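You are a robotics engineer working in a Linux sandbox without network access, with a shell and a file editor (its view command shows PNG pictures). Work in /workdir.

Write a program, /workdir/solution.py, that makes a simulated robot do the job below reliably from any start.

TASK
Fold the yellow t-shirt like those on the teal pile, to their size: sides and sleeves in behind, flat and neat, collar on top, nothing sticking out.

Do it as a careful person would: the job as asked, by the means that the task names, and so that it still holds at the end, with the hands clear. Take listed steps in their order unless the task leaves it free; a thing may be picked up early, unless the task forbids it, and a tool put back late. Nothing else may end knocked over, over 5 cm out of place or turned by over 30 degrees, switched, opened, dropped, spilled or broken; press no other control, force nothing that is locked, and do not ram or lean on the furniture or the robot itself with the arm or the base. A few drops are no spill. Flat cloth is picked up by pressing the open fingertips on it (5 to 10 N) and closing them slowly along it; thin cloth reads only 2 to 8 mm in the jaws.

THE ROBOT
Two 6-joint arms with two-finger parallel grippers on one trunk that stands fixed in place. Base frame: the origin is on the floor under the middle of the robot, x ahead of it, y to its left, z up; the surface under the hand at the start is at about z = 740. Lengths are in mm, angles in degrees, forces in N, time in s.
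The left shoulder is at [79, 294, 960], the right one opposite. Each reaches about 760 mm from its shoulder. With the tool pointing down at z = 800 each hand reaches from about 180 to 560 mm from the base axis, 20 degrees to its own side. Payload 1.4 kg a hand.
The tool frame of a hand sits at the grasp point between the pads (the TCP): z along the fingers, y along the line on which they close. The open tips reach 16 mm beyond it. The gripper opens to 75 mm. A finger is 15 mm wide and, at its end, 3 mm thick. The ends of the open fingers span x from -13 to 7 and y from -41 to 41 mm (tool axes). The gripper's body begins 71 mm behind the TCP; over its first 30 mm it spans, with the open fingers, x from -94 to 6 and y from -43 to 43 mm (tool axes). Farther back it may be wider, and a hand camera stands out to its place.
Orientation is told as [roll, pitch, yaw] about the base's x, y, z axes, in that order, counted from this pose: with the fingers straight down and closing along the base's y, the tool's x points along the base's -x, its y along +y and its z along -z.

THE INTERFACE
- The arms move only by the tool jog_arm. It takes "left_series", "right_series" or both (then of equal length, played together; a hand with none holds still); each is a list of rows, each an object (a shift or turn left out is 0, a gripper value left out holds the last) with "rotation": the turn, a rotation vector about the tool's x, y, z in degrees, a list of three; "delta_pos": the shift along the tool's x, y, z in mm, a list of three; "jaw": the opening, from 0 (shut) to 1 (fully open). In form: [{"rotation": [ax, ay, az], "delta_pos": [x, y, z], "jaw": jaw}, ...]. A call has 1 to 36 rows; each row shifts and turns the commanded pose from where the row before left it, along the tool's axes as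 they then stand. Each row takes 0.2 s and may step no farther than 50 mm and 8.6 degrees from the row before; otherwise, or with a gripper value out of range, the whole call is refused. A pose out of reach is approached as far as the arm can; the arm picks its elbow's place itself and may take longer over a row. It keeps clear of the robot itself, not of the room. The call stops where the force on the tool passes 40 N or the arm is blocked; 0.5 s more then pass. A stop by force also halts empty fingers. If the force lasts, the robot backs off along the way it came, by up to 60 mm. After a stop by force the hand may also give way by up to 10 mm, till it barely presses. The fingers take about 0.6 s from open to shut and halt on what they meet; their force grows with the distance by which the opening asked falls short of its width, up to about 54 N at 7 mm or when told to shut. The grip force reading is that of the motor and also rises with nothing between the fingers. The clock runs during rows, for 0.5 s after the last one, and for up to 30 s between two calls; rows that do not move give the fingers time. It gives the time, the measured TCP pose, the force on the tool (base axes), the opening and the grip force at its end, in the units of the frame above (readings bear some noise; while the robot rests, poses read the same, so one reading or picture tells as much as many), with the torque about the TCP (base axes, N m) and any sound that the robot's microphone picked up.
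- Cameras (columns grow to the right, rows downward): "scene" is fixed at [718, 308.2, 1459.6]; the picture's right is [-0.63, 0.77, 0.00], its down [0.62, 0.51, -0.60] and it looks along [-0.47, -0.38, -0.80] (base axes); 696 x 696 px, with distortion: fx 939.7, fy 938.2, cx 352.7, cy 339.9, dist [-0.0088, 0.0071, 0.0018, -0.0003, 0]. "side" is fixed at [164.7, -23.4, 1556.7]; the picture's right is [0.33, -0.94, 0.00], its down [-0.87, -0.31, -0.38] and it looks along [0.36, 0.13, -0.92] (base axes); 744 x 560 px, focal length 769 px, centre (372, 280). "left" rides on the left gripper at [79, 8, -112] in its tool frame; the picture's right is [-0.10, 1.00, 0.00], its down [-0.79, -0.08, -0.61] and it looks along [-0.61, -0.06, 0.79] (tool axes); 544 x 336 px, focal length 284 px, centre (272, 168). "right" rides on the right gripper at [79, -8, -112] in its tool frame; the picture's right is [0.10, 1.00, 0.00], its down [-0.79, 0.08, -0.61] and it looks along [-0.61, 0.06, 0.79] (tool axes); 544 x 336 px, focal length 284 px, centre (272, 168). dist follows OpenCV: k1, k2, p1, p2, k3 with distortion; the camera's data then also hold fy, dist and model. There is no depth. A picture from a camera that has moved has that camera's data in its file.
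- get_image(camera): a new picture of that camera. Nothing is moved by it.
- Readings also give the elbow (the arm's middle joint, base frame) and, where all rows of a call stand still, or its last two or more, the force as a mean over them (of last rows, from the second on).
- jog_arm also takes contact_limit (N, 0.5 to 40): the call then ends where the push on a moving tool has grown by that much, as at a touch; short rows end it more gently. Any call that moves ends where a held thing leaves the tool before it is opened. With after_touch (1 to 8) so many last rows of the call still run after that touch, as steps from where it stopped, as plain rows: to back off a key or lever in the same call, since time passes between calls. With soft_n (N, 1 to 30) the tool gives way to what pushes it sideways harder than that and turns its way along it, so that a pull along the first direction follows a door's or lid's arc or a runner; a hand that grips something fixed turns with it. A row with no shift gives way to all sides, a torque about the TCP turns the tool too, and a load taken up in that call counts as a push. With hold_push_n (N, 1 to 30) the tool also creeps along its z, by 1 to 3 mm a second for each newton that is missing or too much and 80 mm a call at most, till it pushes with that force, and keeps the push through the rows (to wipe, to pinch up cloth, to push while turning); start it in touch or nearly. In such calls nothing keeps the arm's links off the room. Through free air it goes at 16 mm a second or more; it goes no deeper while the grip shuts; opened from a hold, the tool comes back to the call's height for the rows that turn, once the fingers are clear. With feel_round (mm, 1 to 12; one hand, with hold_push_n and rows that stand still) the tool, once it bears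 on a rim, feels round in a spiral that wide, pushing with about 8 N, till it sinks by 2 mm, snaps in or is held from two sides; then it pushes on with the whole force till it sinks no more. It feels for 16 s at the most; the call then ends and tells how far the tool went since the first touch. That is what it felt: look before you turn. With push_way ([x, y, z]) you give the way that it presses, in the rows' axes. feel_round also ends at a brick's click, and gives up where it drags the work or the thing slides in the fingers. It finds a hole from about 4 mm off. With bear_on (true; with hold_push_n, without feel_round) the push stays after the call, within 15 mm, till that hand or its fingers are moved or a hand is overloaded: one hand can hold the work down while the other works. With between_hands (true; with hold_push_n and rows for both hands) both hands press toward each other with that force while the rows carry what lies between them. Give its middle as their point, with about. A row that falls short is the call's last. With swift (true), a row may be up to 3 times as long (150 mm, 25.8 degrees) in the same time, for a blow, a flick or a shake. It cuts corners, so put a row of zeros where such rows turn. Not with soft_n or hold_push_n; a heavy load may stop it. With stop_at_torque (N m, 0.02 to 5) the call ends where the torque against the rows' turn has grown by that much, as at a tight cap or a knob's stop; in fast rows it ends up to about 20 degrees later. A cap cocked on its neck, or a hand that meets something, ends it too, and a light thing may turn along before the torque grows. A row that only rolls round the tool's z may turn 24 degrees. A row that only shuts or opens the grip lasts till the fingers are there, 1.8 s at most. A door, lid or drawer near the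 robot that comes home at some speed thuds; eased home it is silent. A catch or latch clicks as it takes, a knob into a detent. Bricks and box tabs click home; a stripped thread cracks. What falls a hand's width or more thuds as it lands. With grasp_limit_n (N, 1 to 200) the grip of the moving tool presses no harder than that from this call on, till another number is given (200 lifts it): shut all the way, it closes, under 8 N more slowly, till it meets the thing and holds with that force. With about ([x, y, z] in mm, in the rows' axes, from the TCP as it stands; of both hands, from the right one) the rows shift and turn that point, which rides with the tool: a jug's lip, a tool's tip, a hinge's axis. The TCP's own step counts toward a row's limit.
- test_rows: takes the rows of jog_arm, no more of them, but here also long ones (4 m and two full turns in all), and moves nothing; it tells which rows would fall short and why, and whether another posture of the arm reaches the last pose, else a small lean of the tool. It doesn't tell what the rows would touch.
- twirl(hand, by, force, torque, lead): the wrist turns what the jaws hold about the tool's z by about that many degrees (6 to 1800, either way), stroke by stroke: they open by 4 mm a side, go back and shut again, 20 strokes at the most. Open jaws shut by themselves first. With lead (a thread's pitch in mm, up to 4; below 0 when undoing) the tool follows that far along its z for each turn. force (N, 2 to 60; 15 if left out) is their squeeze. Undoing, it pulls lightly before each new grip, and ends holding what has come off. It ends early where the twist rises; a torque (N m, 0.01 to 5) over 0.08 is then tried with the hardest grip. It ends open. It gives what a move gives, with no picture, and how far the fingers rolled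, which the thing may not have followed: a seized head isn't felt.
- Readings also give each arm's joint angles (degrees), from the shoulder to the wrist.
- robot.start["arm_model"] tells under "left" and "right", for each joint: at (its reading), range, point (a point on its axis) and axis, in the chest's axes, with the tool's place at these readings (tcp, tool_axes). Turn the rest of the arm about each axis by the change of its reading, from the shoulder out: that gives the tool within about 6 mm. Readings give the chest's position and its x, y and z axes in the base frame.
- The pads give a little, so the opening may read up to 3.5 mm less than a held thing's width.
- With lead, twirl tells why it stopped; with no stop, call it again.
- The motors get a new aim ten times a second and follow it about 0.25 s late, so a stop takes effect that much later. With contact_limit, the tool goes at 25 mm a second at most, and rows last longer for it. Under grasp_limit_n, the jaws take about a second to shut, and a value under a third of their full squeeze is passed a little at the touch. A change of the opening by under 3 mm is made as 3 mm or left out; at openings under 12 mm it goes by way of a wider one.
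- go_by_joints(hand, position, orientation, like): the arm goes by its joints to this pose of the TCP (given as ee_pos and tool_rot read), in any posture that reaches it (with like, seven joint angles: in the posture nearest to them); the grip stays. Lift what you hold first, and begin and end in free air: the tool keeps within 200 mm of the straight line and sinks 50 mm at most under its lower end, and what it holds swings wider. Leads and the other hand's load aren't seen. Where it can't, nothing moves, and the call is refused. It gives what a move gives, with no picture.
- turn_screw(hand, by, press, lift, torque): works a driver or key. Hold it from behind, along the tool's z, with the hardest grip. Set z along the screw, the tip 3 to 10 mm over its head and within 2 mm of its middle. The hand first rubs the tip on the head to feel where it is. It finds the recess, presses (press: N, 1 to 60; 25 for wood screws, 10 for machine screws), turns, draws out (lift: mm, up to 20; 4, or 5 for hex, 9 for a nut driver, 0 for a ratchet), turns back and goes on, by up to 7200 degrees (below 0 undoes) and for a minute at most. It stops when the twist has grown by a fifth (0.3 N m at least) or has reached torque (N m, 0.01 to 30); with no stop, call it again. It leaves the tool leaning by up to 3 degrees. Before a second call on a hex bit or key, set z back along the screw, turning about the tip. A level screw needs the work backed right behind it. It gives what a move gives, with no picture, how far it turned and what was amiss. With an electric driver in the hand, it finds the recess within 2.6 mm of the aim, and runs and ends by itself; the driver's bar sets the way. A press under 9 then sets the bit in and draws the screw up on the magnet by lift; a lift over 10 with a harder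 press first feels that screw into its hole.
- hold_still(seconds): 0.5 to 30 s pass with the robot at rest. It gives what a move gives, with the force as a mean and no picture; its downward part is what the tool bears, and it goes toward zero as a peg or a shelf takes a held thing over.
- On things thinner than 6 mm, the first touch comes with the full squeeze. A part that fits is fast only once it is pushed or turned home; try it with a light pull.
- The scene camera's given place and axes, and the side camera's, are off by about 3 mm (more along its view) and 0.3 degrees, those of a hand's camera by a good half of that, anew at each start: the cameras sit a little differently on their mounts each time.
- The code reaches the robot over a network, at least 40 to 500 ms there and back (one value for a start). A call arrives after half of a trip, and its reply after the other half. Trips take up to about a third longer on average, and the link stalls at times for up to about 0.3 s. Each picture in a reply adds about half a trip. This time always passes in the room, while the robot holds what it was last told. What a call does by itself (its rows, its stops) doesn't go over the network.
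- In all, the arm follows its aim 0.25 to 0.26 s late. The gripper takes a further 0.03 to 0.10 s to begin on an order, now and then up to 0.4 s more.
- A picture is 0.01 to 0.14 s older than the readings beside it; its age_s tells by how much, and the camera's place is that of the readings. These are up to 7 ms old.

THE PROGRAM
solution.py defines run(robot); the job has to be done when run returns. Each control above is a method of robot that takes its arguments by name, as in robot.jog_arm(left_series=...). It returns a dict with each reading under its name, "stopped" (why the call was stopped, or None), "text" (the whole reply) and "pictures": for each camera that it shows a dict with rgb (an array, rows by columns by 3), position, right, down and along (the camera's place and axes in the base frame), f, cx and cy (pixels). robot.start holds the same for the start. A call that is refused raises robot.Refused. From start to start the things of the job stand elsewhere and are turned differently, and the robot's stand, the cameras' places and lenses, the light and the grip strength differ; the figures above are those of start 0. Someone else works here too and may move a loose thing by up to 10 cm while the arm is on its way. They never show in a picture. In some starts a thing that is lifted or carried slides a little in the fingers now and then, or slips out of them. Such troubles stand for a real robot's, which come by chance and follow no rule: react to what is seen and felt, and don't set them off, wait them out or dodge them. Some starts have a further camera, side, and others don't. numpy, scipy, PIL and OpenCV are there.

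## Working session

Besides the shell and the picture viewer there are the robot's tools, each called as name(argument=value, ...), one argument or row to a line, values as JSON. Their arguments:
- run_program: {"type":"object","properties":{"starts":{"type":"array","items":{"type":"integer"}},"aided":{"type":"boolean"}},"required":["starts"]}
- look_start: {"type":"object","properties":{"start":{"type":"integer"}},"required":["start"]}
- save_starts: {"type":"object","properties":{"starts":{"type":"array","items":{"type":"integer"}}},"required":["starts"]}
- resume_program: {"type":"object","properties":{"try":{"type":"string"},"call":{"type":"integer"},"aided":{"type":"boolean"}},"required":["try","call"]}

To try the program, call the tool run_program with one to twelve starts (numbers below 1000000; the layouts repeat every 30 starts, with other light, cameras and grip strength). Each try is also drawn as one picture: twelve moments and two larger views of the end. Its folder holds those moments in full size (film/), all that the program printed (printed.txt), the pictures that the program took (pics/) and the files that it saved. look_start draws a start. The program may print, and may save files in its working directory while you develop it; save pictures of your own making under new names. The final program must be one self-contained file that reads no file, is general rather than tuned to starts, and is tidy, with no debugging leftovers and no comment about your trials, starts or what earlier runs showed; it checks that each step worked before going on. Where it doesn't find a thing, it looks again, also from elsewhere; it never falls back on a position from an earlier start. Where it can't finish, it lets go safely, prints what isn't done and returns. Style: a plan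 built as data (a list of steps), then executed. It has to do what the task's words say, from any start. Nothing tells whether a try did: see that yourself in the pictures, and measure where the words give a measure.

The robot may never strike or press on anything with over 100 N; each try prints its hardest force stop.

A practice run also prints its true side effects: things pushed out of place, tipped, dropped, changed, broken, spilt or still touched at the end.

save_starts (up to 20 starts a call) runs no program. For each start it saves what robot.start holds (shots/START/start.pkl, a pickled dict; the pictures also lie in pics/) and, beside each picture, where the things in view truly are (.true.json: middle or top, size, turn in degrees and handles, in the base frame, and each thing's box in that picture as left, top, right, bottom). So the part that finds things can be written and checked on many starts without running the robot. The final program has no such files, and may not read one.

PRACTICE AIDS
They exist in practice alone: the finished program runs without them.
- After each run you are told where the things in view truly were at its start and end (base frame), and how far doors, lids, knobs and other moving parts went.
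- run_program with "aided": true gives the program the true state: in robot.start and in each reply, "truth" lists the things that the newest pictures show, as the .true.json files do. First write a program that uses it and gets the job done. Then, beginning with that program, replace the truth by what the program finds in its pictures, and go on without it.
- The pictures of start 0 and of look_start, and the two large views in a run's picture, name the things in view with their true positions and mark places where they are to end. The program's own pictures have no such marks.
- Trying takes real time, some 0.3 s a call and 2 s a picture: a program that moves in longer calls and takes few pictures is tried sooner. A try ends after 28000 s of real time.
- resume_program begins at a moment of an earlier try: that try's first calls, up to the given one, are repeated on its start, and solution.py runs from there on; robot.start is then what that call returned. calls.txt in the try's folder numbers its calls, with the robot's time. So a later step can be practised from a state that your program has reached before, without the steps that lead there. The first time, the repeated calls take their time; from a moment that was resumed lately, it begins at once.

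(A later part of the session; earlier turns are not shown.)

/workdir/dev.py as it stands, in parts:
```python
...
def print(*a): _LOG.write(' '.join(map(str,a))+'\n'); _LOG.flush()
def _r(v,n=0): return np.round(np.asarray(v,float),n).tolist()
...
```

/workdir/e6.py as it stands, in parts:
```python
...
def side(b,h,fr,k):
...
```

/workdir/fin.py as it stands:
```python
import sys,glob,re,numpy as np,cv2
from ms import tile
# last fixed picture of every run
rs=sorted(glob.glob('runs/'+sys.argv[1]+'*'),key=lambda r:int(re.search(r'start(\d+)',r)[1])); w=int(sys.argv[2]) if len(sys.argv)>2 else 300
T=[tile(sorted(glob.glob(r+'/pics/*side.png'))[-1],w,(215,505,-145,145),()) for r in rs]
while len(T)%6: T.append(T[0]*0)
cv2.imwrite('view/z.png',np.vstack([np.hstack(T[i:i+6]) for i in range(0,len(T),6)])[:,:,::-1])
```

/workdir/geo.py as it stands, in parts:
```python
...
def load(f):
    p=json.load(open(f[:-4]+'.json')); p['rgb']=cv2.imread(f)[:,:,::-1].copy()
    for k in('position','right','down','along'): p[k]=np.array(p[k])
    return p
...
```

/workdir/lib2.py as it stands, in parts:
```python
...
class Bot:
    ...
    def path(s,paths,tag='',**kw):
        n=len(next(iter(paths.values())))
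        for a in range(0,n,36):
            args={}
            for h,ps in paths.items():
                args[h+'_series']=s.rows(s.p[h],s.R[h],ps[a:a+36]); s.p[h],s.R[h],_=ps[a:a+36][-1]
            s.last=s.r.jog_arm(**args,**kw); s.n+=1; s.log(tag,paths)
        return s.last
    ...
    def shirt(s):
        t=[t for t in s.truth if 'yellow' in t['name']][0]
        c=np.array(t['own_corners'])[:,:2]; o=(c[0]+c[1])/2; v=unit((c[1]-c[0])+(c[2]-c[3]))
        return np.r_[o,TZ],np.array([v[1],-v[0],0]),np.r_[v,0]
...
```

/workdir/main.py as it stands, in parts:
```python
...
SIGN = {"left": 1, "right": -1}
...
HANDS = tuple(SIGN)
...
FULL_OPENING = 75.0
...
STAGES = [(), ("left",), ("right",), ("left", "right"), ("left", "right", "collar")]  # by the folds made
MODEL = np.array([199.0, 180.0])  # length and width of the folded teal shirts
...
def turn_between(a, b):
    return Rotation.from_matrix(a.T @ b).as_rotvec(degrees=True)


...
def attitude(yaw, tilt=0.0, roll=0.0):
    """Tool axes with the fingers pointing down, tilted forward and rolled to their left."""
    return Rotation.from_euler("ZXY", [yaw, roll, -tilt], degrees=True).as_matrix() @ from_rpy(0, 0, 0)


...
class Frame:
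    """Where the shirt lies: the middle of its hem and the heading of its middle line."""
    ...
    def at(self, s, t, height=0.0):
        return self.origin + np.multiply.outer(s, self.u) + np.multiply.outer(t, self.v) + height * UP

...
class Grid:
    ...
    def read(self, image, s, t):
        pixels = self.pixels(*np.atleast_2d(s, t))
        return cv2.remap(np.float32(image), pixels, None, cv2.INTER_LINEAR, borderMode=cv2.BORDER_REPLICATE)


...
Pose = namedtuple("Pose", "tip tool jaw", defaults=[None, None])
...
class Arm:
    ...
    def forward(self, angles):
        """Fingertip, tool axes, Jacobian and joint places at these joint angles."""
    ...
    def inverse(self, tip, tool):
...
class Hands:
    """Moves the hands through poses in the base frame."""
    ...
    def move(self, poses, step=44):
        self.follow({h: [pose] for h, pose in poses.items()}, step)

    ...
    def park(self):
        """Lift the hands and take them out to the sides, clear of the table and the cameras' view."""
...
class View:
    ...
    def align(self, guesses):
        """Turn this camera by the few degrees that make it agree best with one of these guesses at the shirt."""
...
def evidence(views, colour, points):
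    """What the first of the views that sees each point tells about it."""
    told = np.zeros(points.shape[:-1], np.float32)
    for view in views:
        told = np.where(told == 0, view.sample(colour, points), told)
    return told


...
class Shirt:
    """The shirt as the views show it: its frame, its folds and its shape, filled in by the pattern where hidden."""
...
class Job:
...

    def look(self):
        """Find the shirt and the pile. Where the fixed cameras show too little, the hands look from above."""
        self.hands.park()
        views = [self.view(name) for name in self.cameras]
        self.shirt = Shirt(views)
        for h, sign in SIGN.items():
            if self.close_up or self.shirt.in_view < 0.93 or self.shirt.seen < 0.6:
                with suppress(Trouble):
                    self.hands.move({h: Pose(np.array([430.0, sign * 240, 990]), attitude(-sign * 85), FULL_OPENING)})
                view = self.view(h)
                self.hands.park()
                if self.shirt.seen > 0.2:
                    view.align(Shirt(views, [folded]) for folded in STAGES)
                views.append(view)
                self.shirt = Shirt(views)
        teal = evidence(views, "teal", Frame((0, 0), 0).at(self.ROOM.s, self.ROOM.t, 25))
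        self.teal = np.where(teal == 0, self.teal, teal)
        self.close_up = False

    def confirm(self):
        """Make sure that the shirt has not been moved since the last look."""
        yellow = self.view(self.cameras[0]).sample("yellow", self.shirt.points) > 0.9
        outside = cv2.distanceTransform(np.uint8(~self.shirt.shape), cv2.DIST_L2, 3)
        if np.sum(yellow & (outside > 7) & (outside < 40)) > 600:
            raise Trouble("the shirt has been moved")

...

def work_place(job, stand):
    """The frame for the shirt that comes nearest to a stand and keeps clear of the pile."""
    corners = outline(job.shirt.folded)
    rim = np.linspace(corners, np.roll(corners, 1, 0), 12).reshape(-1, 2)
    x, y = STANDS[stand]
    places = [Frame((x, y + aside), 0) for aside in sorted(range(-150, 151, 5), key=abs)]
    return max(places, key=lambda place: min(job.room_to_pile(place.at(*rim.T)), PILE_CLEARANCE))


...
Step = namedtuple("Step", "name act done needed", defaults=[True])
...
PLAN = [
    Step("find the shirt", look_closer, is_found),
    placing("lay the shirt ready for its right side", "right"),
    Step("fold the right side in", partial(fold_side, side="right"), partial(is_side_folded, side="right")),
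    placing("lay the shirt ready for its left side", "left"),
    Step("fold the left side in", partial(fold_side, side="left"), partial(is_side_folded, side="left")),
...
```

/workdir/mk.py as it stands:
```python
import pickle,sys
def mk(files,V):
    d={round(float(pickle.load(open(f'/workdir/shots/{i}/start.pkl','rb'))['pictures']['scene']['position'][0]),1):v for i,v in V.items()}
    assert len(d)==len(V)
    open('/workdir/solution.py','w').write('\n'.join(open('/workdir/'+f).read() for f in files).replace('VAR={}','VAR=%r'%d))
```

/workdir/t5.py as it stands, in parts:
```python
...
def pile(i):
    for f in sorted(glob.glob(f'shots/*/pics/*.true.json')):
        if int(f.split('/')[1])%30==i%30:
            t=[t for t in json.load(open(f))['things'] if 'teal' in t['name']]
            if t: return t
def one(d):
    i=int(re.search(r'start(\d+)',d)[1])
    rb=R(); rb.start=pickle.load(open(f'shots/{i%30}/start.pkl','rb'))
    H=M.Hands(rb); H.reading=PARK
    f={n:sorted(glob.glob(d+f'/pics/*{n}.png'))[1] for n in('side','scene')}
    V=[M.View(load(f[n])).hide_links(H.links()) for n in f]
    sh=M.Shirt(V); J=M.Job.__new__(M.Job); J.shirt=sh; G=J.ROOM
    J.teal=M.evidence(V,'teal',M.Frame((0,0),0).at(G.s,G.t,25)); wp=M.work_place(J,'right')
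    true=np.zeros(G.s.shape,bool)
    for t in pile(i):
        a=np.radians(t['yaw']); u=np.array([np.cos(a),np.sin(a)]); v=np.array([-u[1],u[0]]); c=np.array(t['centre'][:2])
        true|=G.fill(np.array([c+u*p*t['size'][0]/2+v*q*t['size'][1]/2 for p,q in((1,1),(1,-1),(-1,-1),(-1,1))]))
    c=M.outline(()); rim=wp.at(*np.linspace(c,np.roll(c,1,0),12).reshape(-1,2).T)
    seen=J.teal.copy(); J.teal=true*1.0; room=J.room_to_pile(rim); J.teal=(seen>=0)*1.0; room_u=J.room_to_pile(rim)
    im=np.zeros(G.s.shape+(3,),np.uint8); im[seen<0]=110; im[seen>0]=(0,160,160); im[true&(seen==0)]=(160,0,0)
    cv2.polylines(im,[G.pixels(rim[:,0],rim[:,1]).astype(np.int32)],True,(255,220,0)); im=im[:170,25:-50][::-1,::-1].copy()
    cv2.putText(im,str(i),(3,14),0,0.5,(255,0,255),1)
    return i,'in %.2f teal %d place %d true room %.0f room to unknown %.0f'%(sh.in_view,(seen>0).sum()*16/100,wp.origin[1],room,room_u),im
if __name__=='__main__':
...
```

View /workdir/view/z.png

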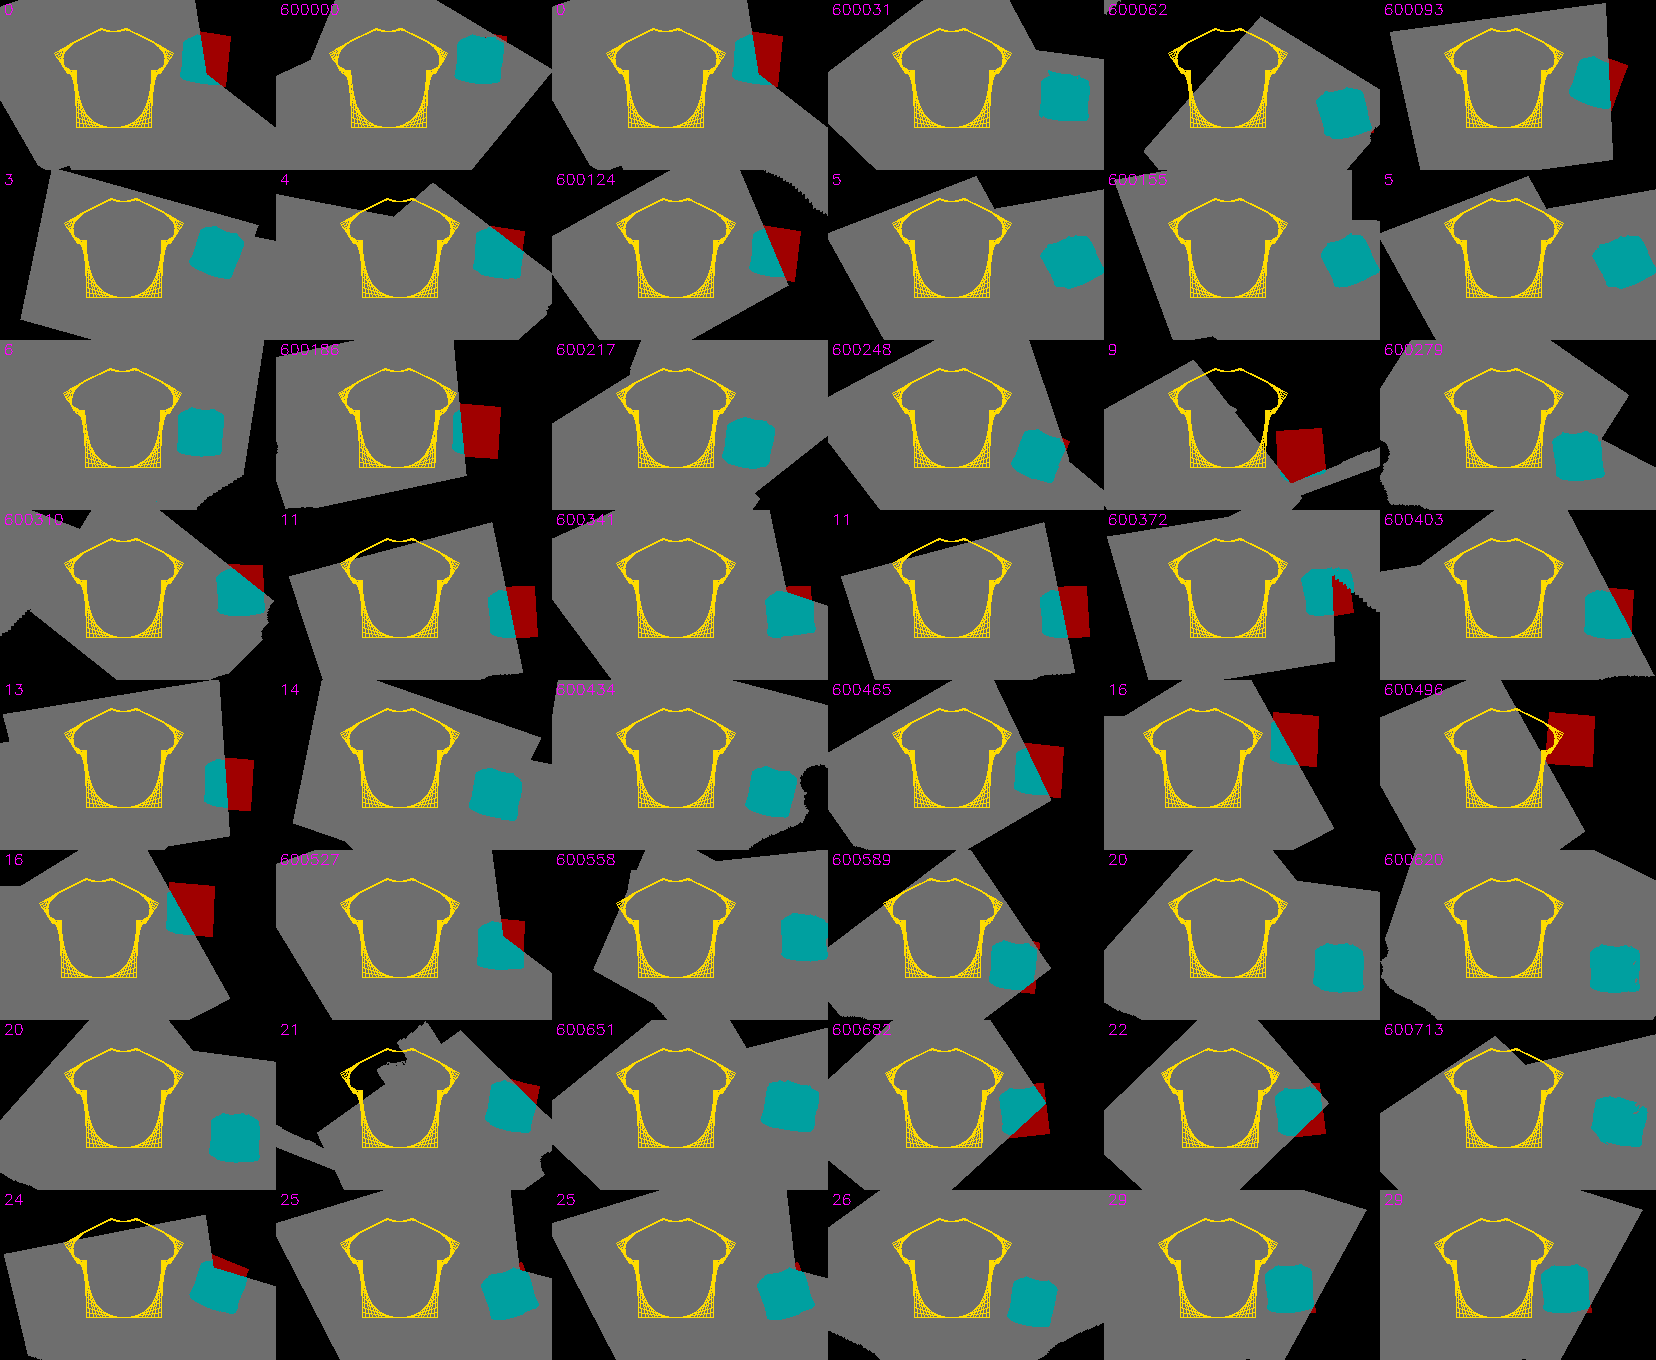

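```bash
cd /workdir && python3 - <<'E'
s=open('main.py').read()
old=s[s.index('    def look(self):'):s.index('    def confirm(self):')]
new='''    def overhead_view(self, hand, aside):
        """What a hand sees when it looks at the table's middle from above and this far to its side."""
        sign = SIGN[hand]
        with suppress(Trouble):
            self.hands.move({hand: Pose(np.array([430.0, sign * aside, 990]), attitude(-sign * 85), FULL_OPENING)})
        view = self.view(hand)
        self.hands.park()
        return view

    def note_pile(self, views, within=True):
        teal = evidence(views, "teal", Frame((0, 0), 0).at(self.ROOM.s, self.ROOM.t, 25))
        self.teal = np.where((teal != 0) & within, teal, self.teal)

    def look(self):
        """Find the shirt and the pile. Where the fixed cameras show too little of the shirt, the hands look too."""
        self.hands.park()
        views = [self.view(name) for name in self.cameras]
        self.note_pile(views)
        self.shirt = Shirt(views)
        for h in HANDS:
            if self.close_up or self.shirt.in_view < 0.93 or self.shirt.seen < 0.6:
                view = self.overhead_view(h, 240)
                if self.shirt.seen > 0.2:
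                    view.align(Shirt(views, [folded]) for folded in STAGES)
                views.append(view)
                self.shirt = Shirt(views)
        self.close_up = False

'''
s=s.replace(old,new)
old=s[s.index('def work_place(job, stand):'):s.index('def work_place(job, stand):')+27]
new='''def blind_sides(job):
    """The sides on which the pile may lie unseen where the shirt needs room."""
    room = job.ROOM
    if np.sum(job.teal > 0) * room.cell ** 2 > 0.85 * MODEL.prod():
        return []
    strips = {h: (abs(room.s - 430) < 180) & (abs(sign * room.t - 190) < 70) for h, sign in SIGN.items()}
    return [h for h, strip in strips.items() if np.mean(job.teal[strip] == 0) > 0.05]


def survey(job):
    for h in blind_sides(job):
        view = job.overhead_view(h, 430)
        view.align([job.shirt])
        job.note_pile([view], within=SIGN[h] * job.ROOM.t > 0)


def is_surveyed(job):
    return not blind_sides(job)


'''+old
s=s.replace(old,new)
s=s.replace('''    Step("find the shirt", look_closer, is_found),
''','''    Step("find the shirt", look_closer, is_found),
    Step("see how much room the pile leaves", survey, is_surveyed, needed=False),
''')
open('main.py','w').write(s)
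E
python3 - <<'E'
import pickle,numpy as np,sys
sys.path.insert(0,'/workdir')
import main as M
class R: Refused=Exception
for i in (0,9,16,22):
    rb=R(); rb.start=pickle.load(open(f'/workdir/shots/{i}/start.pkl','rb')); H=M.Hands(rb)
    for h,sg in M.SIGN.items():
        tip=np.array([430.,sg*430,990]); tool=M.attitude(-sg*85); a=H.arm[h].inverse(tip,tool); at,ax,_,_=H.arm[h].forward(a)
        print(i,h,np.round(a),np.round(at-tip,1),np.round(M.turn_between(ax,tool),1))
print(H.arm['left'].limits)
E
sed -i 's/    im=np.zeros(G.s.shape/    J.teal=seen; bl=M.blind_sides(J)\n    im=np.zeros(G.s.shape/; s/room,room_u),im/room,room_u)+str(bl),im/' t5.py; python3 t5.py 030 031 032 029 | grep -v '\[\]'
```

```text
0 left [-13.  26.  66.  87.  90. -98.] [-0. -0. -0.] [ 0. -0. -0.]
0 right [-13.  26.  66.  87.  90. -98.] [-0.  0. -0.] [-0. -0.  0.]
9 left [-13.  26.  66.  87.  90. -98.] [-0.  0. -0.] [ 0. -0.  0.]
9 right [-13.  26.  66.  87.  90. -98.] [-0.  0. -0.] [-0. -0.  0.]
16 left [-13.  26.  66.  88.  90. -98.] [-0. -0. -0.] [ 0. -0. -0.]
16 right [-13.  26.  66.  88.  90. -98.] [-0.  0. -0.] [-0. -0.  0.]
22 left [-13.  26.  66.  87.  90. -98.] [-0. -0. -0.] [ 0. -0. -0.]
22 right [-13.  26.  66.  87.  90. -98.] [-0.  0. -0.] [-0. -0.  0.]
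[[-148.  173.]
 [ -88.  118.]
 [   2.  175.]
 [ -88.   88.]
 [   2.  178.]
 [-118.  118.]]
600186 6 in 1.00 teal 62 place 18 true room 20 room to unknown 11['right']
9 9 in 0.96 teal 13 place 8 true room 46 room to unknown 0['right']
11 11 in 1.00 teal 159 place 8 true room 154 room to unknown 0['left']
11 11 in 1.00 teal 159 place 8 true room 154 room to unknown 0['left']
16 16 in 1.00 teal 105 place 108 true room 39 room to unknown 39['right']
600496 16 in 0.98 teal 0 place 8 true room 0 room to unknown 0['right']
16 16 in 1.00 teal 105 place 108 true room 39 room to unknown 39['right']
600682 22 in 1.00 teal 233 place 38 true room 13 room to unknown 39['right']
```

```bash
cd /workdir && sed -i 's/job.overhead_view(h, 430)/job.overhead_view(h, 400)/' main.py && python3 - <<'E'
import pickle,numpy as np,sys
import main as M
class R: Refused=Exception
rb=R(); rb.start=pickle.load(open(f'/workdir/shots/16/start.pkl','rb')); H=M.Hands(rb)
for y in (240,400,430):
    print(y,np.round(H.arm['right'].inverse(np.array([430.,-y,990]),M.attitude(85))))
E
cat >> dev.py <<'E'
def _surveyed(out,job):
    np.save('teal.npy',job.teal); print('SURVEYED teal',int((job.teal>0).sum()*16/100),'blind',blind_sides(job),'place',_r(work_place(job,'right').origin))
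_survey=survey
def _sv(job): _survey(job); _surveyed(None,job)
PLAN[1]=PLAN[1]._replace(act=_sv)
E
python3 - <<'E'
import json,glob,pickle
from mk import mk
mk(['main.py','dev.py'],{})
E
awk 'length>120' main.py | wc -l
```

```text
240 [ 16.  27.  65.  88.  90. -69.]
400 [ -9.  25.  68.  87.  90. -94.]
430 [-13.  26.  66.  88.  90. -98.]
0
```

run_program(
  starts=[600496,9,600186,11,16,600682],
  aided=true,
)

```text
start 600496: the program ran to its end; ended at 201 s after 128 calls; force stops 0; side effects: none; picture: runs/033_start600496/film.png
truly, at the start (base frame, mm): yellow t-shirt middle [525.0, 110.0, 742.0], its own corners (two of the hem, then the upper outer ends) [[329.0, -52.0, 742.0], [311.0, 249.0, 742.0], [612.0, 346.0, 743.0], [639.0, -113.0, 743.0]], the middle of its top edge [705.0, 121.0, 742.0], 100% lying open; folded teal t-shirt middle [537.0, -263.0, 770.0], turned -93.0 degrees; folded teal t-shirt middle [542.0, -258.0, 750.0], turned -95.0 degrees
truly, at the end (base frame, mm): yellow t-shirt middle [395.0, -2.0, 750.0], its own corners (two of the hem, then the upper outer ends) [[306.0, -25.0, 749.0], [318.0, 52.0, 749.0], [374.0, -19.0, 753.0], [372.0, 55.0, 753.0]], the middle of its top edge [300.0, -6.0, 747.0], 30% lying open; glazed lid middle [464.0, 645.0, 758.0], turned 0.0 degrees; folded teal t-shirt middle [537.0, -263.0, 770.0], turned -93.0 degrees; folded teal t-shirt middle [542.0, -258.0, 750.0], turned -95.0 degrees

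start 9: the program ran to its end; ended at 225 s after 122 calls; force stops 0; side effects: none; picture: runs/033_start9/film.png
truly, at the start (base frame, mm): yellow t-shirt middle [395.0, 121.0, 742.0], its own corners (two of the hem, then the upper outer ends) [[187.0, -26.0, 742.0], [192.0, 275.0, 742.0], [500.0, 350.0, 743.0], [492.0, -111.0, 743.0]], the middle of its top edge [575.0, 118.0, 742.0], 100% lying open; folded teal t-shirt middle [312.0, -290.0, 770.0], turned -84.0 degrees; folded teal t-shirt middle [318.0, -282.0, 750.0], turned -87.0 degrees; glazed lid middle [364.0, 645.0, 758.0], turned 0.0 degrees
truly, at the end (base frame, mm): yellow t-shirt middle [396.0, 4.0, 751.0], its own corners (two of the hem, then the upper outer ends) [[302.0, -33.0, 749.0], [304.0, 39.0, 756.0], [368.0, -37.0, 754.0], [366.0, 29.0, 751.0]], the middle of its top edge [309.0, 15.0, 746.0], 28% lying open; folded teal t-shirt middle [312.0, -290.0, 770.0], turned -84.0 degrees; folded teal t-shirt middle [318.0, -282.0, 750.0], turned -87.0 degrees; glazed lid middle [364.0, 645.0, 758.0], turned 0.0 degrees

start 600186: the program ran to its end; ended at 191 s after 92 calls; force stops 0; side effects: none; picture: runs/033_start600186/film.png
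truly, at the start (base frame, mm): yellow t-shirt middle [494.0, 130.0, 742.0], its own corners (two of the hem, then the upper outer ends) [[294.0, -27.0, 742.0], [284.0, 274.0, 742.0], [588.0, 363.0, 743.0], [602.0, -97.0, 743.0]], the middle of its top edge [674.0, 136.0, 742.0], 100% lying open; folded teal t-shirt middle [409.0, -300.0, 770.0], turned -93.0 degrees; folded teal t-shirt middle [415.0, -296.0, 750.0], turned -95.0 degrees
truly, at the end (base frame, mm): yellow t-shirt middle [392.0, 9.0, 751.0], its own corners (two of the hem, then the upper outer ends) [[302.0, -35.0, 750.0], [304.0, 26.0, 751.0], [365.0, -34.0, 750.0], [363.0, 54.0, 755.0]], the middle of its top edge [301.0, 12.0, 750.0], 28% lying open; folded teal t-shirt middle [409.0, -300.0, 770.0], turned -93.0 degrees; folded teal t-shirt middle [415.0, -296.0, 750.0], turned -95.0 degrees; glazed lid middle [464.0, 645.0, 758.0], turned 0.0 degrees

start 11: the program ran to its end; ended at 188 s after 103 calls; force stops 0; side effects: none; picture: runs/033_start11/film.png
truly, at the start (base frame, mm): yellow t-shirt middle [452.0, -12.0, 742.0], its own corners (two of the hem, then the upper outer ends) [[291.0, -209.0, 742.0], [216.0, 83.0, 742.0], [492.0, 236.0, 743.0], [607.0, -210.0, 743.0]], the middle of its top edge [626.0, 33.0, 742.0], 100% lying open; folded teal t-shirt middle [364.0, -448.0, 770.0], turned -86.0 degrees; folded teal t-shirt middle [370.0, -442.0, 750.0], turned -89.0 degrees; glazed lid middle [364.0, 495.0, 758.0], turned 0.0 degrees
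truly, at the end (base frame, mm): yellow t-shirt middle [392.0, 3.0, 751.0], its own corners (two of the hem, then the upper outer ends) [[298.0, -27.0, 750.0], [304.0, 40.0, 750.0], [363.0, -22.0, 749.0], [367.0, 46.0, 760.0]], the middle of its top edge [303.0, -5.0, 747.0], 28% lying open; folded teal t-shirt middle [364.0, -448.0, 770.0], turned -86.0 degrees; glazed lid middle [364.0, 495.0, 758.0], turned 0.0 degrees; folded teal t-shirt middle [370.0, -442.0, 750.0], turned -89.0 degrees; short divider middle [364.0, 675.0, 770.0], turned 0.0 degrees; divider rack middle [364.0, 675.0, 753.0], turned -90.0 degrees; short divider middle [364.0, 707.0, 770.0], turned 0.0 degrees

start 16: the program ran to its end; ended at 281 s after 152 calls; force stops 0; side effects: none; picture: runs/033_start16/film.png
truly, at the start (base frame, mm): yellow t-shirt middle [525.0, 110.0, 742.0], its own corners (two of the hem, then the upper outer ends) [[329.0, -52.0, 742.0], [311.0, 249.0, 742.0], [612.0, 346.0, 743.0], [639.0, -113.0, 743.0]], the middle of its top edge [705.0, 121.0, 742.0], 100% lying open; folded teal t-shirt middle [537.0, -263.0, 770.0], turned -93.0 degrees; folded teal t-shirt middle [542.0, -258.0, 750.0], turned -95.0 degrees
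truly, at the end (base frame, mm): yellow t-shirt middle [397.0, -11.0, 750.0], its own corners (two of the hem, then the upper outer ends) [[310.0, -37.0, 752.0], [305.0, 112.0, 746.0], [383.0, -23.0, 745.0], [358.0, 31.0, 751.0]], the middle of its top edge [302.0, -27.0, 748.0], 34% lying open; glazed lid middle [464.0, 645.0, 758.0], turned 0.0 degrees; folded teal t-shirt middle [537.0, -263.0, 770.0], turned -93.0 degrees; folded teal t-shirt middle [542.0, -258.0, 750.0], turned -95.0 degrees; short divider middle [464.0, 825.0, 770.0], turned 0.0 degrees; divider rack middle [464.0, 825.0, 753.0], turned -90.0 degrees

start 600682: the program ran to its end; ended at 169 s after 100 calls; force stops 0; side effects: none; picture: runs/033_start600682/film.png
truly, at the start (base frame, mm): yellow t-shirt middle [510.0, 91.0, 742.0], its own corners (two of the hem, then the upper outer ends) [[332.0, -91.0, 742.0], [283.0, 206.0, 742.0], [572.0, 334.0, 743.0], [647.0, -120.0, 743.0]], the middle of its top edge [687.0, 120.0, 742.0], 100% lying open; folded teal t-shirt middle [412.0, -283.0, 770.0], turned -84.0 degrees; folded teal t-shirt middle [418.0, -275.0, 750.0], turned -87.0 degrees
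truly, at the end (base frame, mm): yellow t-shirt middle [388.0, 3.0, 751.0], its own corners (two of the hem, then the upper outer ends) [[303.0, -42.0, 751.0], [306.0, 41.0, 753.0], [365.0, -6.0, 745.0], [354.0, 38.0, 757.0]], the middle of its top edge [297.0, 4.0, 747.0], 30% lying open; folded teal t-shirt middle [412.0, -283.0, 770.0], turned -84.0 degrees; glazed lid middle [464.0, 595.0, 758.0], turned 0.0 degrees; folded teal t-shirt middle [418.0, -275.0, 750.0], turned -87.0 degrees
```

```bash
cd /workdir && for d in runs/033_*; do echo $d; grep -h "LOOK\|SURV\|Could\|Not done\|folded to\|!!\|SLID\|PINCHED" $d/log.txt | cut -c1-190; done; python3 fin.py 033 300
```

```text
runs/033_start11
[3] LOOK () [255.0, -62.0] 14.3 seen 0.99 like 0.987 L [150, 149, 190, 233, 146] R [149, 149, 189, 232, 146] s -1 396 rect [397.0, 471.0]
SURVEYED teal 159 blind ['left'] place [270.0, 8.0, 740.0]
[8] LOOK () [255.0, -62.0] 14.3 seen 0.99 like 0.987 L [149, 149, 190, 233, 146] R [149, 149, 189, 232, 146] s -1 396 rect [397.0, 471.0]
SURVEYED teal 159 blind ['left'] place [270.0, 8.0, 740.0]
[13] LOOK () [255.0, -62.0] 14.3 seen 0.99 like 0.987 L [149, 149, 190, 233, 146] R [149, 149, 189, 232, 146] s -1 396 rect [397.0, 471.0]
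SURVEYED teal 158 blind ['left'] place [270.0, 8.0, 740.0]
[18] LOOK () [255.0, -62.0] 14.3 seen 0.99 like 0.987 L [149, 149, 190, 233, 146] R [149, 149, 189, 232, 146] s -1 396 rect [397.0, 471.0]
SURVEYED teal 158 blind ['left'] place [270.0, 8.0, 740.0]
[23] LOOK () [255.0, -62.0] 14.3 seen 0.99 like 0.987 L [149, 149, 190, 233, 146] R [149, 149, 189, 232, 146] s -1 396 rect [397.0, 471.0]
SLID to [270.0, 8.0] 0.0
[31] LOOK () [270.0, 1.0] 1.0 seen 0.96 like 0.981 L [147, 147, 189, 230, 146] R [151, 147, 188, 228, 140] s -1 396 rect [397.0, 466.0]
PINCHED [('right', 3.2, 38.8), ('left', 2.3, 54.6)]
[48] LOOK ('right',) [268.0, -9.0] 2.3 seen 0.93 like 0.960 L [145, 145, 185, 227, 146] R [81, 79, 78, 81, 82] s -1 396 rect [397.0, 312.0]
PINCHED [('left', 3.0, 54.6), ('right', 3.7, 19.8)]
[65] LOOK ('left', 'right') [265.0, 1.0] 2.0 seen 0.95 like 0.980 L [81, 83, 84, 84, 84] R [82, 83, 84, 86, 87] s 0 396 rect [396.0, 172.0]
PINCHED [('left', 3.9, 14.8), ('right', 3.0, 54.4)]
[86] LOOK ('left', 'right', 'collar') [247.0, -5.0] 4.7 seen 0.94 like 0.933 L [86, 86, 88, 85] R [86, 84, 88, 91] s 10 198 rect [188.0, 182.0]
SLID to [285.0, 0.0] 0.0
[94] LOOK ('left', 'right', 'collar') [285.0, 4.0] -2.0 seen 0.93 like 0.924 L [85, 85, 88, 85] R [84, 82, 87, 90] s 10 198 rect [189.0, 183.0]
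[103] LOOK ('left', 'right', 'collar') [282.0, 5.0] -1.3 seen 0.94 like 0.934 L [86, 86, 91, 93] R [85, 83, 89, 93] s 8 199 rect [192.0, 187.0]
The shirt is folded to about 192 x 187 mm.
runs/033_start16
[3] LOOK () [320.0, 101.0] 3.3 seen 0.99 like 0.988 L [150, 149, 190, 233, 147] R [149, 150, 191, 233, 146] s -1 395 rect [397.0, 472.0]
SURVEYED teal 224 blind ['right'] place [270.0, 108.0, 740.0]
[8] LOOK () [320.0, 101.0] 3.3 seen 0.99 like 0.988 L [150, 149, 190, 233, 147] R [149, 150, 191, 233, 147] s 0 395 rect [397.0, 472.0]
SURVEYED teal 223 blind ['right'] place [270.0, 108.0, 740.0]
[13] LOOK () [320.0, 101.0] 3.3 seen 0.99 like 0.988 L [150, 149, 190, 233, 147] R [149, 150, 191, 233, 147] s -1 395 rect [397.0, 472.0]
SURVEYED teal 226 blind ['right'] place [270.0, 108.0, 740.0]
[18] LOOK () [320.0, 101.0] 3.3 seen 0.99 like 0.988 L [150, 149, 190, 233, 147] R [149, 150, 191, 233, 147] s -1 395 rect [397.0, 472.0]
SURVEYED teal 227 blind ['right'] place [270.0, 108.0, 740.0]
[23] LOOK () [320.0, 101.0] 3.3 seen 0.99 like 0.988 L [150, 149, 190, 233, 147] R [149, 150, 191, 233, 146] s -1 395 rect [397.0, 472.0]
SLID to [270.0, 108.0] 0.0
[31] LOOK () [266.0, 107.0] 1.0 seen 0.99 like 0.988 L [150, 150, 190, 234, 147] R [149, 149, 191, 232, 145] s 0 395 rect [396.0, 472.0]
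PINCHED [('right', 2.5, 59.2), ('left', 4.3, 15.4)]
[57] LOOK ('right',) [259.0, 91.0] 2.3 seen 0.94 like 0.934 L [142, 142, 183, 227, 141] R [78, 75, 75, 78, 80] s 0 395 rect [396.0, 310.0]
SLID to [266.0, -8.0] 0.0
[65] LOOK ('right',) [260.0, -14.0] 3.0 seen 0.89 like 0.891 L [137, 140, 170, 205, 129] R [73, 78, 78, 78, 78] s 3 392 rect [390.0, 303.0]
PINCHED [('left', 3.2, 43.2), ('right', 3.2, 41.6)]
[86] LOOK ('left', 'right') [259.0, 16.0] -1.3 seen 0.97 like 0.916 L [108, 94, 86, 85, 86] R [91, 90, 87, 84, 82] s 3 392 rect [390.0, 201.0]
PINCHED [('left', 3.6, 24.5), ('right', 3.6, 20.9)]
[103] LOOK ('left', 'right', 'collar') [244.0, 17.0] 0.0 seen 0.96 like 0.832 L [92, 118, 119, 118] R [96, 94, 96, 96] s 4 198 rect [195.0, 215.0]
SLID to [285.0, 0.0] 0.0
[111] LOOK ('left', 'right', 'collar') [289.0, -4.0] 2.7 seen 0.96 like 0.845 L [88, 114, 116, 117] R [95, 93, 95, 97] s 6 200 rect [196.0, 214.0]
[120] LOOK ('left', 'right', 'collar') [286.0, -9.0] 3.0 seen 0.97 like 0.839 L [96, 120, 123, 123] R [94, 93, 94, 96] s 5 199 rect [195.0, 219.0]
[128] LOOK ('left', 'right', 'collar') [286.0, -9.0] 3.0 seen 0.97 like 0.839 L [95, 120, 123, 123] R [94, 93, 94, 96] s 5 199 rect [195.0, 219.0]
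[136] LOOK ('left', 'right', 'collar') [286.0, -9.0] 3.0 seen 0.97 like 0.839 L [95, 120, 123, 123] R [94, 92, 94, 96] s 5 199 rect [195.0, 219.0]
[144] LOOK ('left', 'right', 'collar') [286.0, -9.0] 3.0 seen 0.97 like 0.839 L [96, 120, 123, 123] R [94, 93, 94, 96] s 5 199 rect [195.0, 219.0]
[152] LOOK ('left', 'right', 'collar') [286.0, -9.0] 3.0 seen 0.97 like 0.839 L [95, 120, 123, 123] R [94, 93, 94, 96] s 5 199 rect [196.0, 219.0]
Not done: have the packet at the teal ones' size and shape
runs/033_start600186
[3] LOOK () [293.0, 121.0] 2.0 seen 0.99 like 0.984 L [149, 149, 190, 233, 146] R [149, 149, 191, 233, 146] s -2 395 rect [398.0, 473.0]
SURVEYED teal 300 blind [] place [270.0, 8.0, 740.0]
[8] LOOK () [293.0, 121.0] 2.0 seen 0.99 like 0.984 L [149, 149, 190, 233, 146] R [149, 149, 191, 233, 146] s -2 395 rect [398.0, 473.0]
SLID to [270.0, 18.0] 0.0
[16] LOOK () [268.0, 18.0] -1.3 seen 0.99 like 0.981 L [150, 149, 192, 230, 142] R [148, 149, 190, 233, 146] s -1 394 rect [396.0, 472.0]
PINCHED [('right', 3.0, 57.6), ('left', 2.7, 17.5)]
[33] LOOK ('right',) [264.0, 8.0] -0.7 seen 0.97 like 0.967 L [148, 148, 187, 232, 144] R [86, 81, 79, 81, 84] s 1 394 rect [394.0, 319.0]
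SLID to [266.0, -8.0] 0.0
[41] LOOK ('right',) [264.0, -5.0] 0.3 seen 0.96 like 0.961 L [152, 149, 188, 227, 140] R [84, 82, 80, 81, 82] s 2 393 rect [392.0, 318.0]
PINCHED [('left', 3.4, 57.1), ('right', 3.0, 56.6)]
[58] LOOK ('left', 'right') [260.0, -3.0] 1.3 seen 0.94 like 0.937 L [77, 81, 81, 80, 81] R [82, 79, 79, 81, 81] s 2 393 rect [392.0, 164.0]
PINCHED [('left', 3.4, 57.0), ('right', 3.4, 15.4)]
[75] LOOK ('left', 'right', 'collar') [245.0, -0.0] 0.7 seen 0.89 like 0.885 L [84, 84, 84, 79] R [79, 78, 85, 87] s 7 197 rect [191.0, 172.0]
SLID to [285.0, 0.0] 0.0
[83] LOOK ('left', 'right', 'collar') [289.0, 1.0] 1.3 seen 0.89 like 0.886 L [83, 83, 84, 81] R [77, 78, 85, 87] s 10 197 rect [188.0, 175.0]
[92] LOOK ('left', 'right', 'collar') [285.0, 3.0] 2.0 seen 0.91 like 0.906 L [83, 83, 85, 89] R [79, 81, 87, 89] s 8 197 rect [191.0, 180.0]
The shirt is folded to about 191 x 180 mm.
runs/033_start600496
[3] LOOK () [320.0, 98.0] 3.3 seen 0.98 like 0.988 L [148, 149, 192, 234, 148] R [150, 150, 190, 229, 151] s -1 396 rect [398.0, 473.0]
SURVEYED teal 200 blind ['right'] place [270.0, 88.0, 740.0]
[8] LOOK () [320.0, 98.0] 3.3 seen 0.98 like 0.988 L [148, 149, 192, 234, 148] R [150, 150, 190, 229, 151] s -1 396 rect [398.0, 473.0]
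SURVEYED teal 207 blind ['right'] place [270.0, 83.0, 740.0]
[13] LOOK () [320.0, 98.0] 3.3 seen 0.98 like 0.988 L [149, 149, 192, 234, 148] R [150, 150, 190, 229, 151] s -1 396 rect [398.0, 473.0]
SURVEYED teal 206 blind ['right'] place [270.0, 88.0, 740.0]
[18] LOOK () [320.0, 98.0] 3.3 seen 0.98 like 0.988 L [149, 149, 192, 234, 148] R [150, 150, 190, 229, 151] s -1 396 rect [398.0, 473.0]
SURVEYED teal 206 blind ['right'] place [270.0, 88.0, 740.0]
[23] LOOK () [320.0, 98.0] 3.3 seen 0.98 like 0.988 L [149, 149, 192, 234, 148] R [150, 150, 190, 229, 151] s -1 396 rect [398.0, 473.0]
SLID to [270.0, 88.0] 0.0
[31] LOOK () [266.0, 81.0] 2.3 seen 0.99 like 0.985 L [150, 149, 192, 234, 148] R [148, 148, 189, 236, 148] s -1 396 rect [398.0, 475.0]
PINCHED [('right', 2.7, 58.6), ('left', 2.2, 24.7)]
[61] LOOK ('right',) [261.0, 68.0] 4.0 seen 0.93 like 0.929 L [140, 141, 183, 226, 139] R [78, 75, 75, 77, 78] s 0 395 rect [396.0, 306.0]
SLID to [266.0, -8.0] 0.0
[69] LOOK ('right',) [262.0, -12.0] 2.0 seen 0.88 like 0.884 L [148, 139, 170, 199, 127] R [71, 77, 76, 73, 84] s 3 392 rect [390.0, 306.0]
PINCHED [('left', 2.7, 54.0), ('right', 2.4, 36.7)]
[86] LOOK ('left', 'right') [261.0, 10.0] -0.3 seen 0.96 like 0.941 L [84, 92, 83, 85, 85] R [87, 88, 87, 83, 79] s 2 394 rect [393.0, 181.0]
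PINCHED [('left', 3.2, 41.5), ('right', 2.4, 59.0)]
[111] LOOK ('left', 'right', 'collar') [245.0, 3.0] 3.7 seen 0.97 like 0.947 L [90, 95, 92, 85] R [93, 91, 90, 88] s -1 200 rect [203.0, 192.0]
SLID to [285.0, 0.0] 0.0
[119] LOOK ('left', 'right', 'collar') [290.0, 4.0] -2.0 seen 0.96 like 0.950 L [86, 94, 91, 85] R [92, 90, 90, 89] s -1 199 rect [201.0, 190.0]
[128] LOOK ('left', 'right', 'collar') [286.0, 4.0] -2.3 seen 0.97 like 0.945 L [89, 96, 92, 88] R [93, 91, 91, 90] s 1 200 rect [201.0, 193.0]
The shirt is folded to about 201 x 193 mm.
runs/033_start600682
[3] LOOK () [311.0, 58.0] 9.3 seen 0.98 like 0.982 L [148, 148, 190, 230, 142] R [148, 149, 189, 232, 144] s 0 394 rect [395.0, 469.0]
SURVEYED teal 298 blind ['right'] place [270.0, 28.0, 740.0]
[8] LOOK () [311.0, 58.0] 9.3 seen 0.98 like 0.983 L [148, 148, 189, 230, 142] R [149, 149, 189, 231, 144] s 0 393 rect [394.0, 469.0]
SLID to [270.0, 38.0] 0.0
[16] LOOK () [271.0, 40.0] -0.3 seen 0.97 like 0.972 L [149, 148, 189, 229, 139] R [147, 149, 190, 230, 141] s 1 393 rect [393.0, 468.0]
PINCHED [('right', 3.1, 44.4), ('left', 2.8, 59.8)]
[33] LOOK ('right',) [268.0, 37.0] -1.3 seen 0.95 like 0.945 L [145, 145, 185, 227, 139] R [83, 79, 76, 80, 83] s 2 391 rect [391.0, 314.0]
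SLID to [266.0, -8.0] 0.0
[41] LOOK ('right',) [263.0, 7.0] -2.0 seen 0.94 like 0.937 L [151, 146, 184, 222, 135] R [78, 81, 81, 80, 81] s 5 392 rect [388.0, 313.0]
PINCHED [('left', 2.6, 26.8), ('right', 3.3, 20.6)]
[58] LOOK ('left', 'right') [260.0, 21.0] -1.7 seen 0.97 like 0.942 L [85, 87, 85, 88, 87] R [84, 87, 87, 87, 87] s 3 389 rect [387.0, 175.0]
PINCHED [('left', 3.4, 59.9), ('right', 3.2, 24.3)]
[83] LOOK ('left', 'right', 'collar') [245.0, 20.0] 0.7 seen 0.91 like 0.886 L [89, 90, 95, 93] R [87, 92, 94, 95] s 11 195 rect [185.0, 193.0]
SLID to [285.0, 0.0] 0.0
[91] LOOK ('left', 'right', 'collar') [286.0, 9.0] -2.3 seen 0.92 like 0.899 L [85, 88, 93, 94] R [85, 90, 94, 96] s 8 195 rect [188.0, 193.0]
[100] LOOK ('left', 'right', 'collar') [282.0, 7.0] -1.3 seen 0.94 like 0.917 L [86, 91, 95, 98] R [86, 91, 94, 97] s 6 197 rect [192.0, 196.0]
The shirt is folded to about 192 x 196 mm.
runs/033_start9
[3] LOOK () [188.0, 122.0] -1.0 seen 0.95 like 0.987 L [149, 149, 191, 233, 148] R [149, 149, 190, 229, 146] s -1 396 rect [398.0, 472.0]
SURVEYED teal 268 blind ['right'] place [270.0, 8.0, 740.0]
[8] LOOK () [188.0, 122.0] -1.0 seen 0.95 like 0.987 L [149, 149, 191, 233, 148] R [149, 149, 190, 229, 146] s -1 396 rect [399.0, 472.0]
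SURVEYED teal 269 blind ['right'] place [270.0, 8.0, 740.0]
[13] LOOK () [188.0, 124.0] -1.3 seen 0.95 like 0.987 L [148, 149, 192, 233, 147] R [150, 149, 189, 229, 146] s -2 396 rect [400.0, 472.0]
SURVEYED teal 267 blind ['right'] place [270.0, 8.0, 740.0]
[18] LOOK () [188.0, 124.0] -1.3 seen 0.95 like 0.987 L [148, 149, 192, 233, 147] R [150, 149, 189, 229, 146] s -2 396 rect [399.0, 472.0]
SURVEYED teal 269 blind ['right'] place [270.0, 8.0, 740.0]
[23] LOOK () [188.0, 124.0] -1.3 seen 0.95 like 0.987 L [148, 149, 192, 233, 147] R [150, 149, 189, 229, 146] s -2 396 rect [399.0, 472.0]
SLID to [270.0, 8.0] 0.0
[34] LOOK () [274.0, 12.0] -1.3 seen 0.97 like 0.983 L [150, 149, 191, 228, 142] R [148, 149, 197, 216, 146] s -1 396 rect [397.0, 458.0]
PINCHED [('right', 3.2, 51.5), ('left', 2.7, 32.8)]
[54] LOOK ('right',) [271.0, 1.0] -0.7 seen 0.97 like 0.984 L [149, 149, 191, 231, 142] R [84, 79, 85, 88, 84] s -1 396 rect [397.0, 323.0]
PINCHED [('left', 3.2, 50.0), ('right', 2.7, 40.9)]
[74] LOOK ('left', 'right') [267.0, 12.0] -2.3 seen 0.93 like 0.975 L [85, 82, 81, 83, 84] R [86, 81, 82, 83, 84] s -1 396 rect [398.0, 177.0]
PINCHED [('left', 3.2, 18.9), ('right', 3.1, 51.7)]
[99] LOOK ('left', 'right', 'collar') [246.0, 17.0] -6.3 seen 0.92 like 0.930 L [87, 86, 87, 91] R [90, 81, 87, 90] s 11 199 rect [189.0, 182.0]
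SLID to [285.0, 0.0] 0.0
[110] LOOK ('left', 'right', 'collar') [284.0, 10.0] -4.3 seen 0.94 like 0.934 L [87, 87, 87, 90] R [90, 88, 86, 91] s 10 199 rect [189.0, 183.0]
[122] LOOK ('left', 'right', 'collar') [283.0, 8.0] -4.0 seen 0.94 like 0.935 L [87, 87, 87, 91] R [88, 88, 87, 93] s 10 199 rect [190.0, 186.0]
The shirt is folded to about 190 x 186 mm.
```

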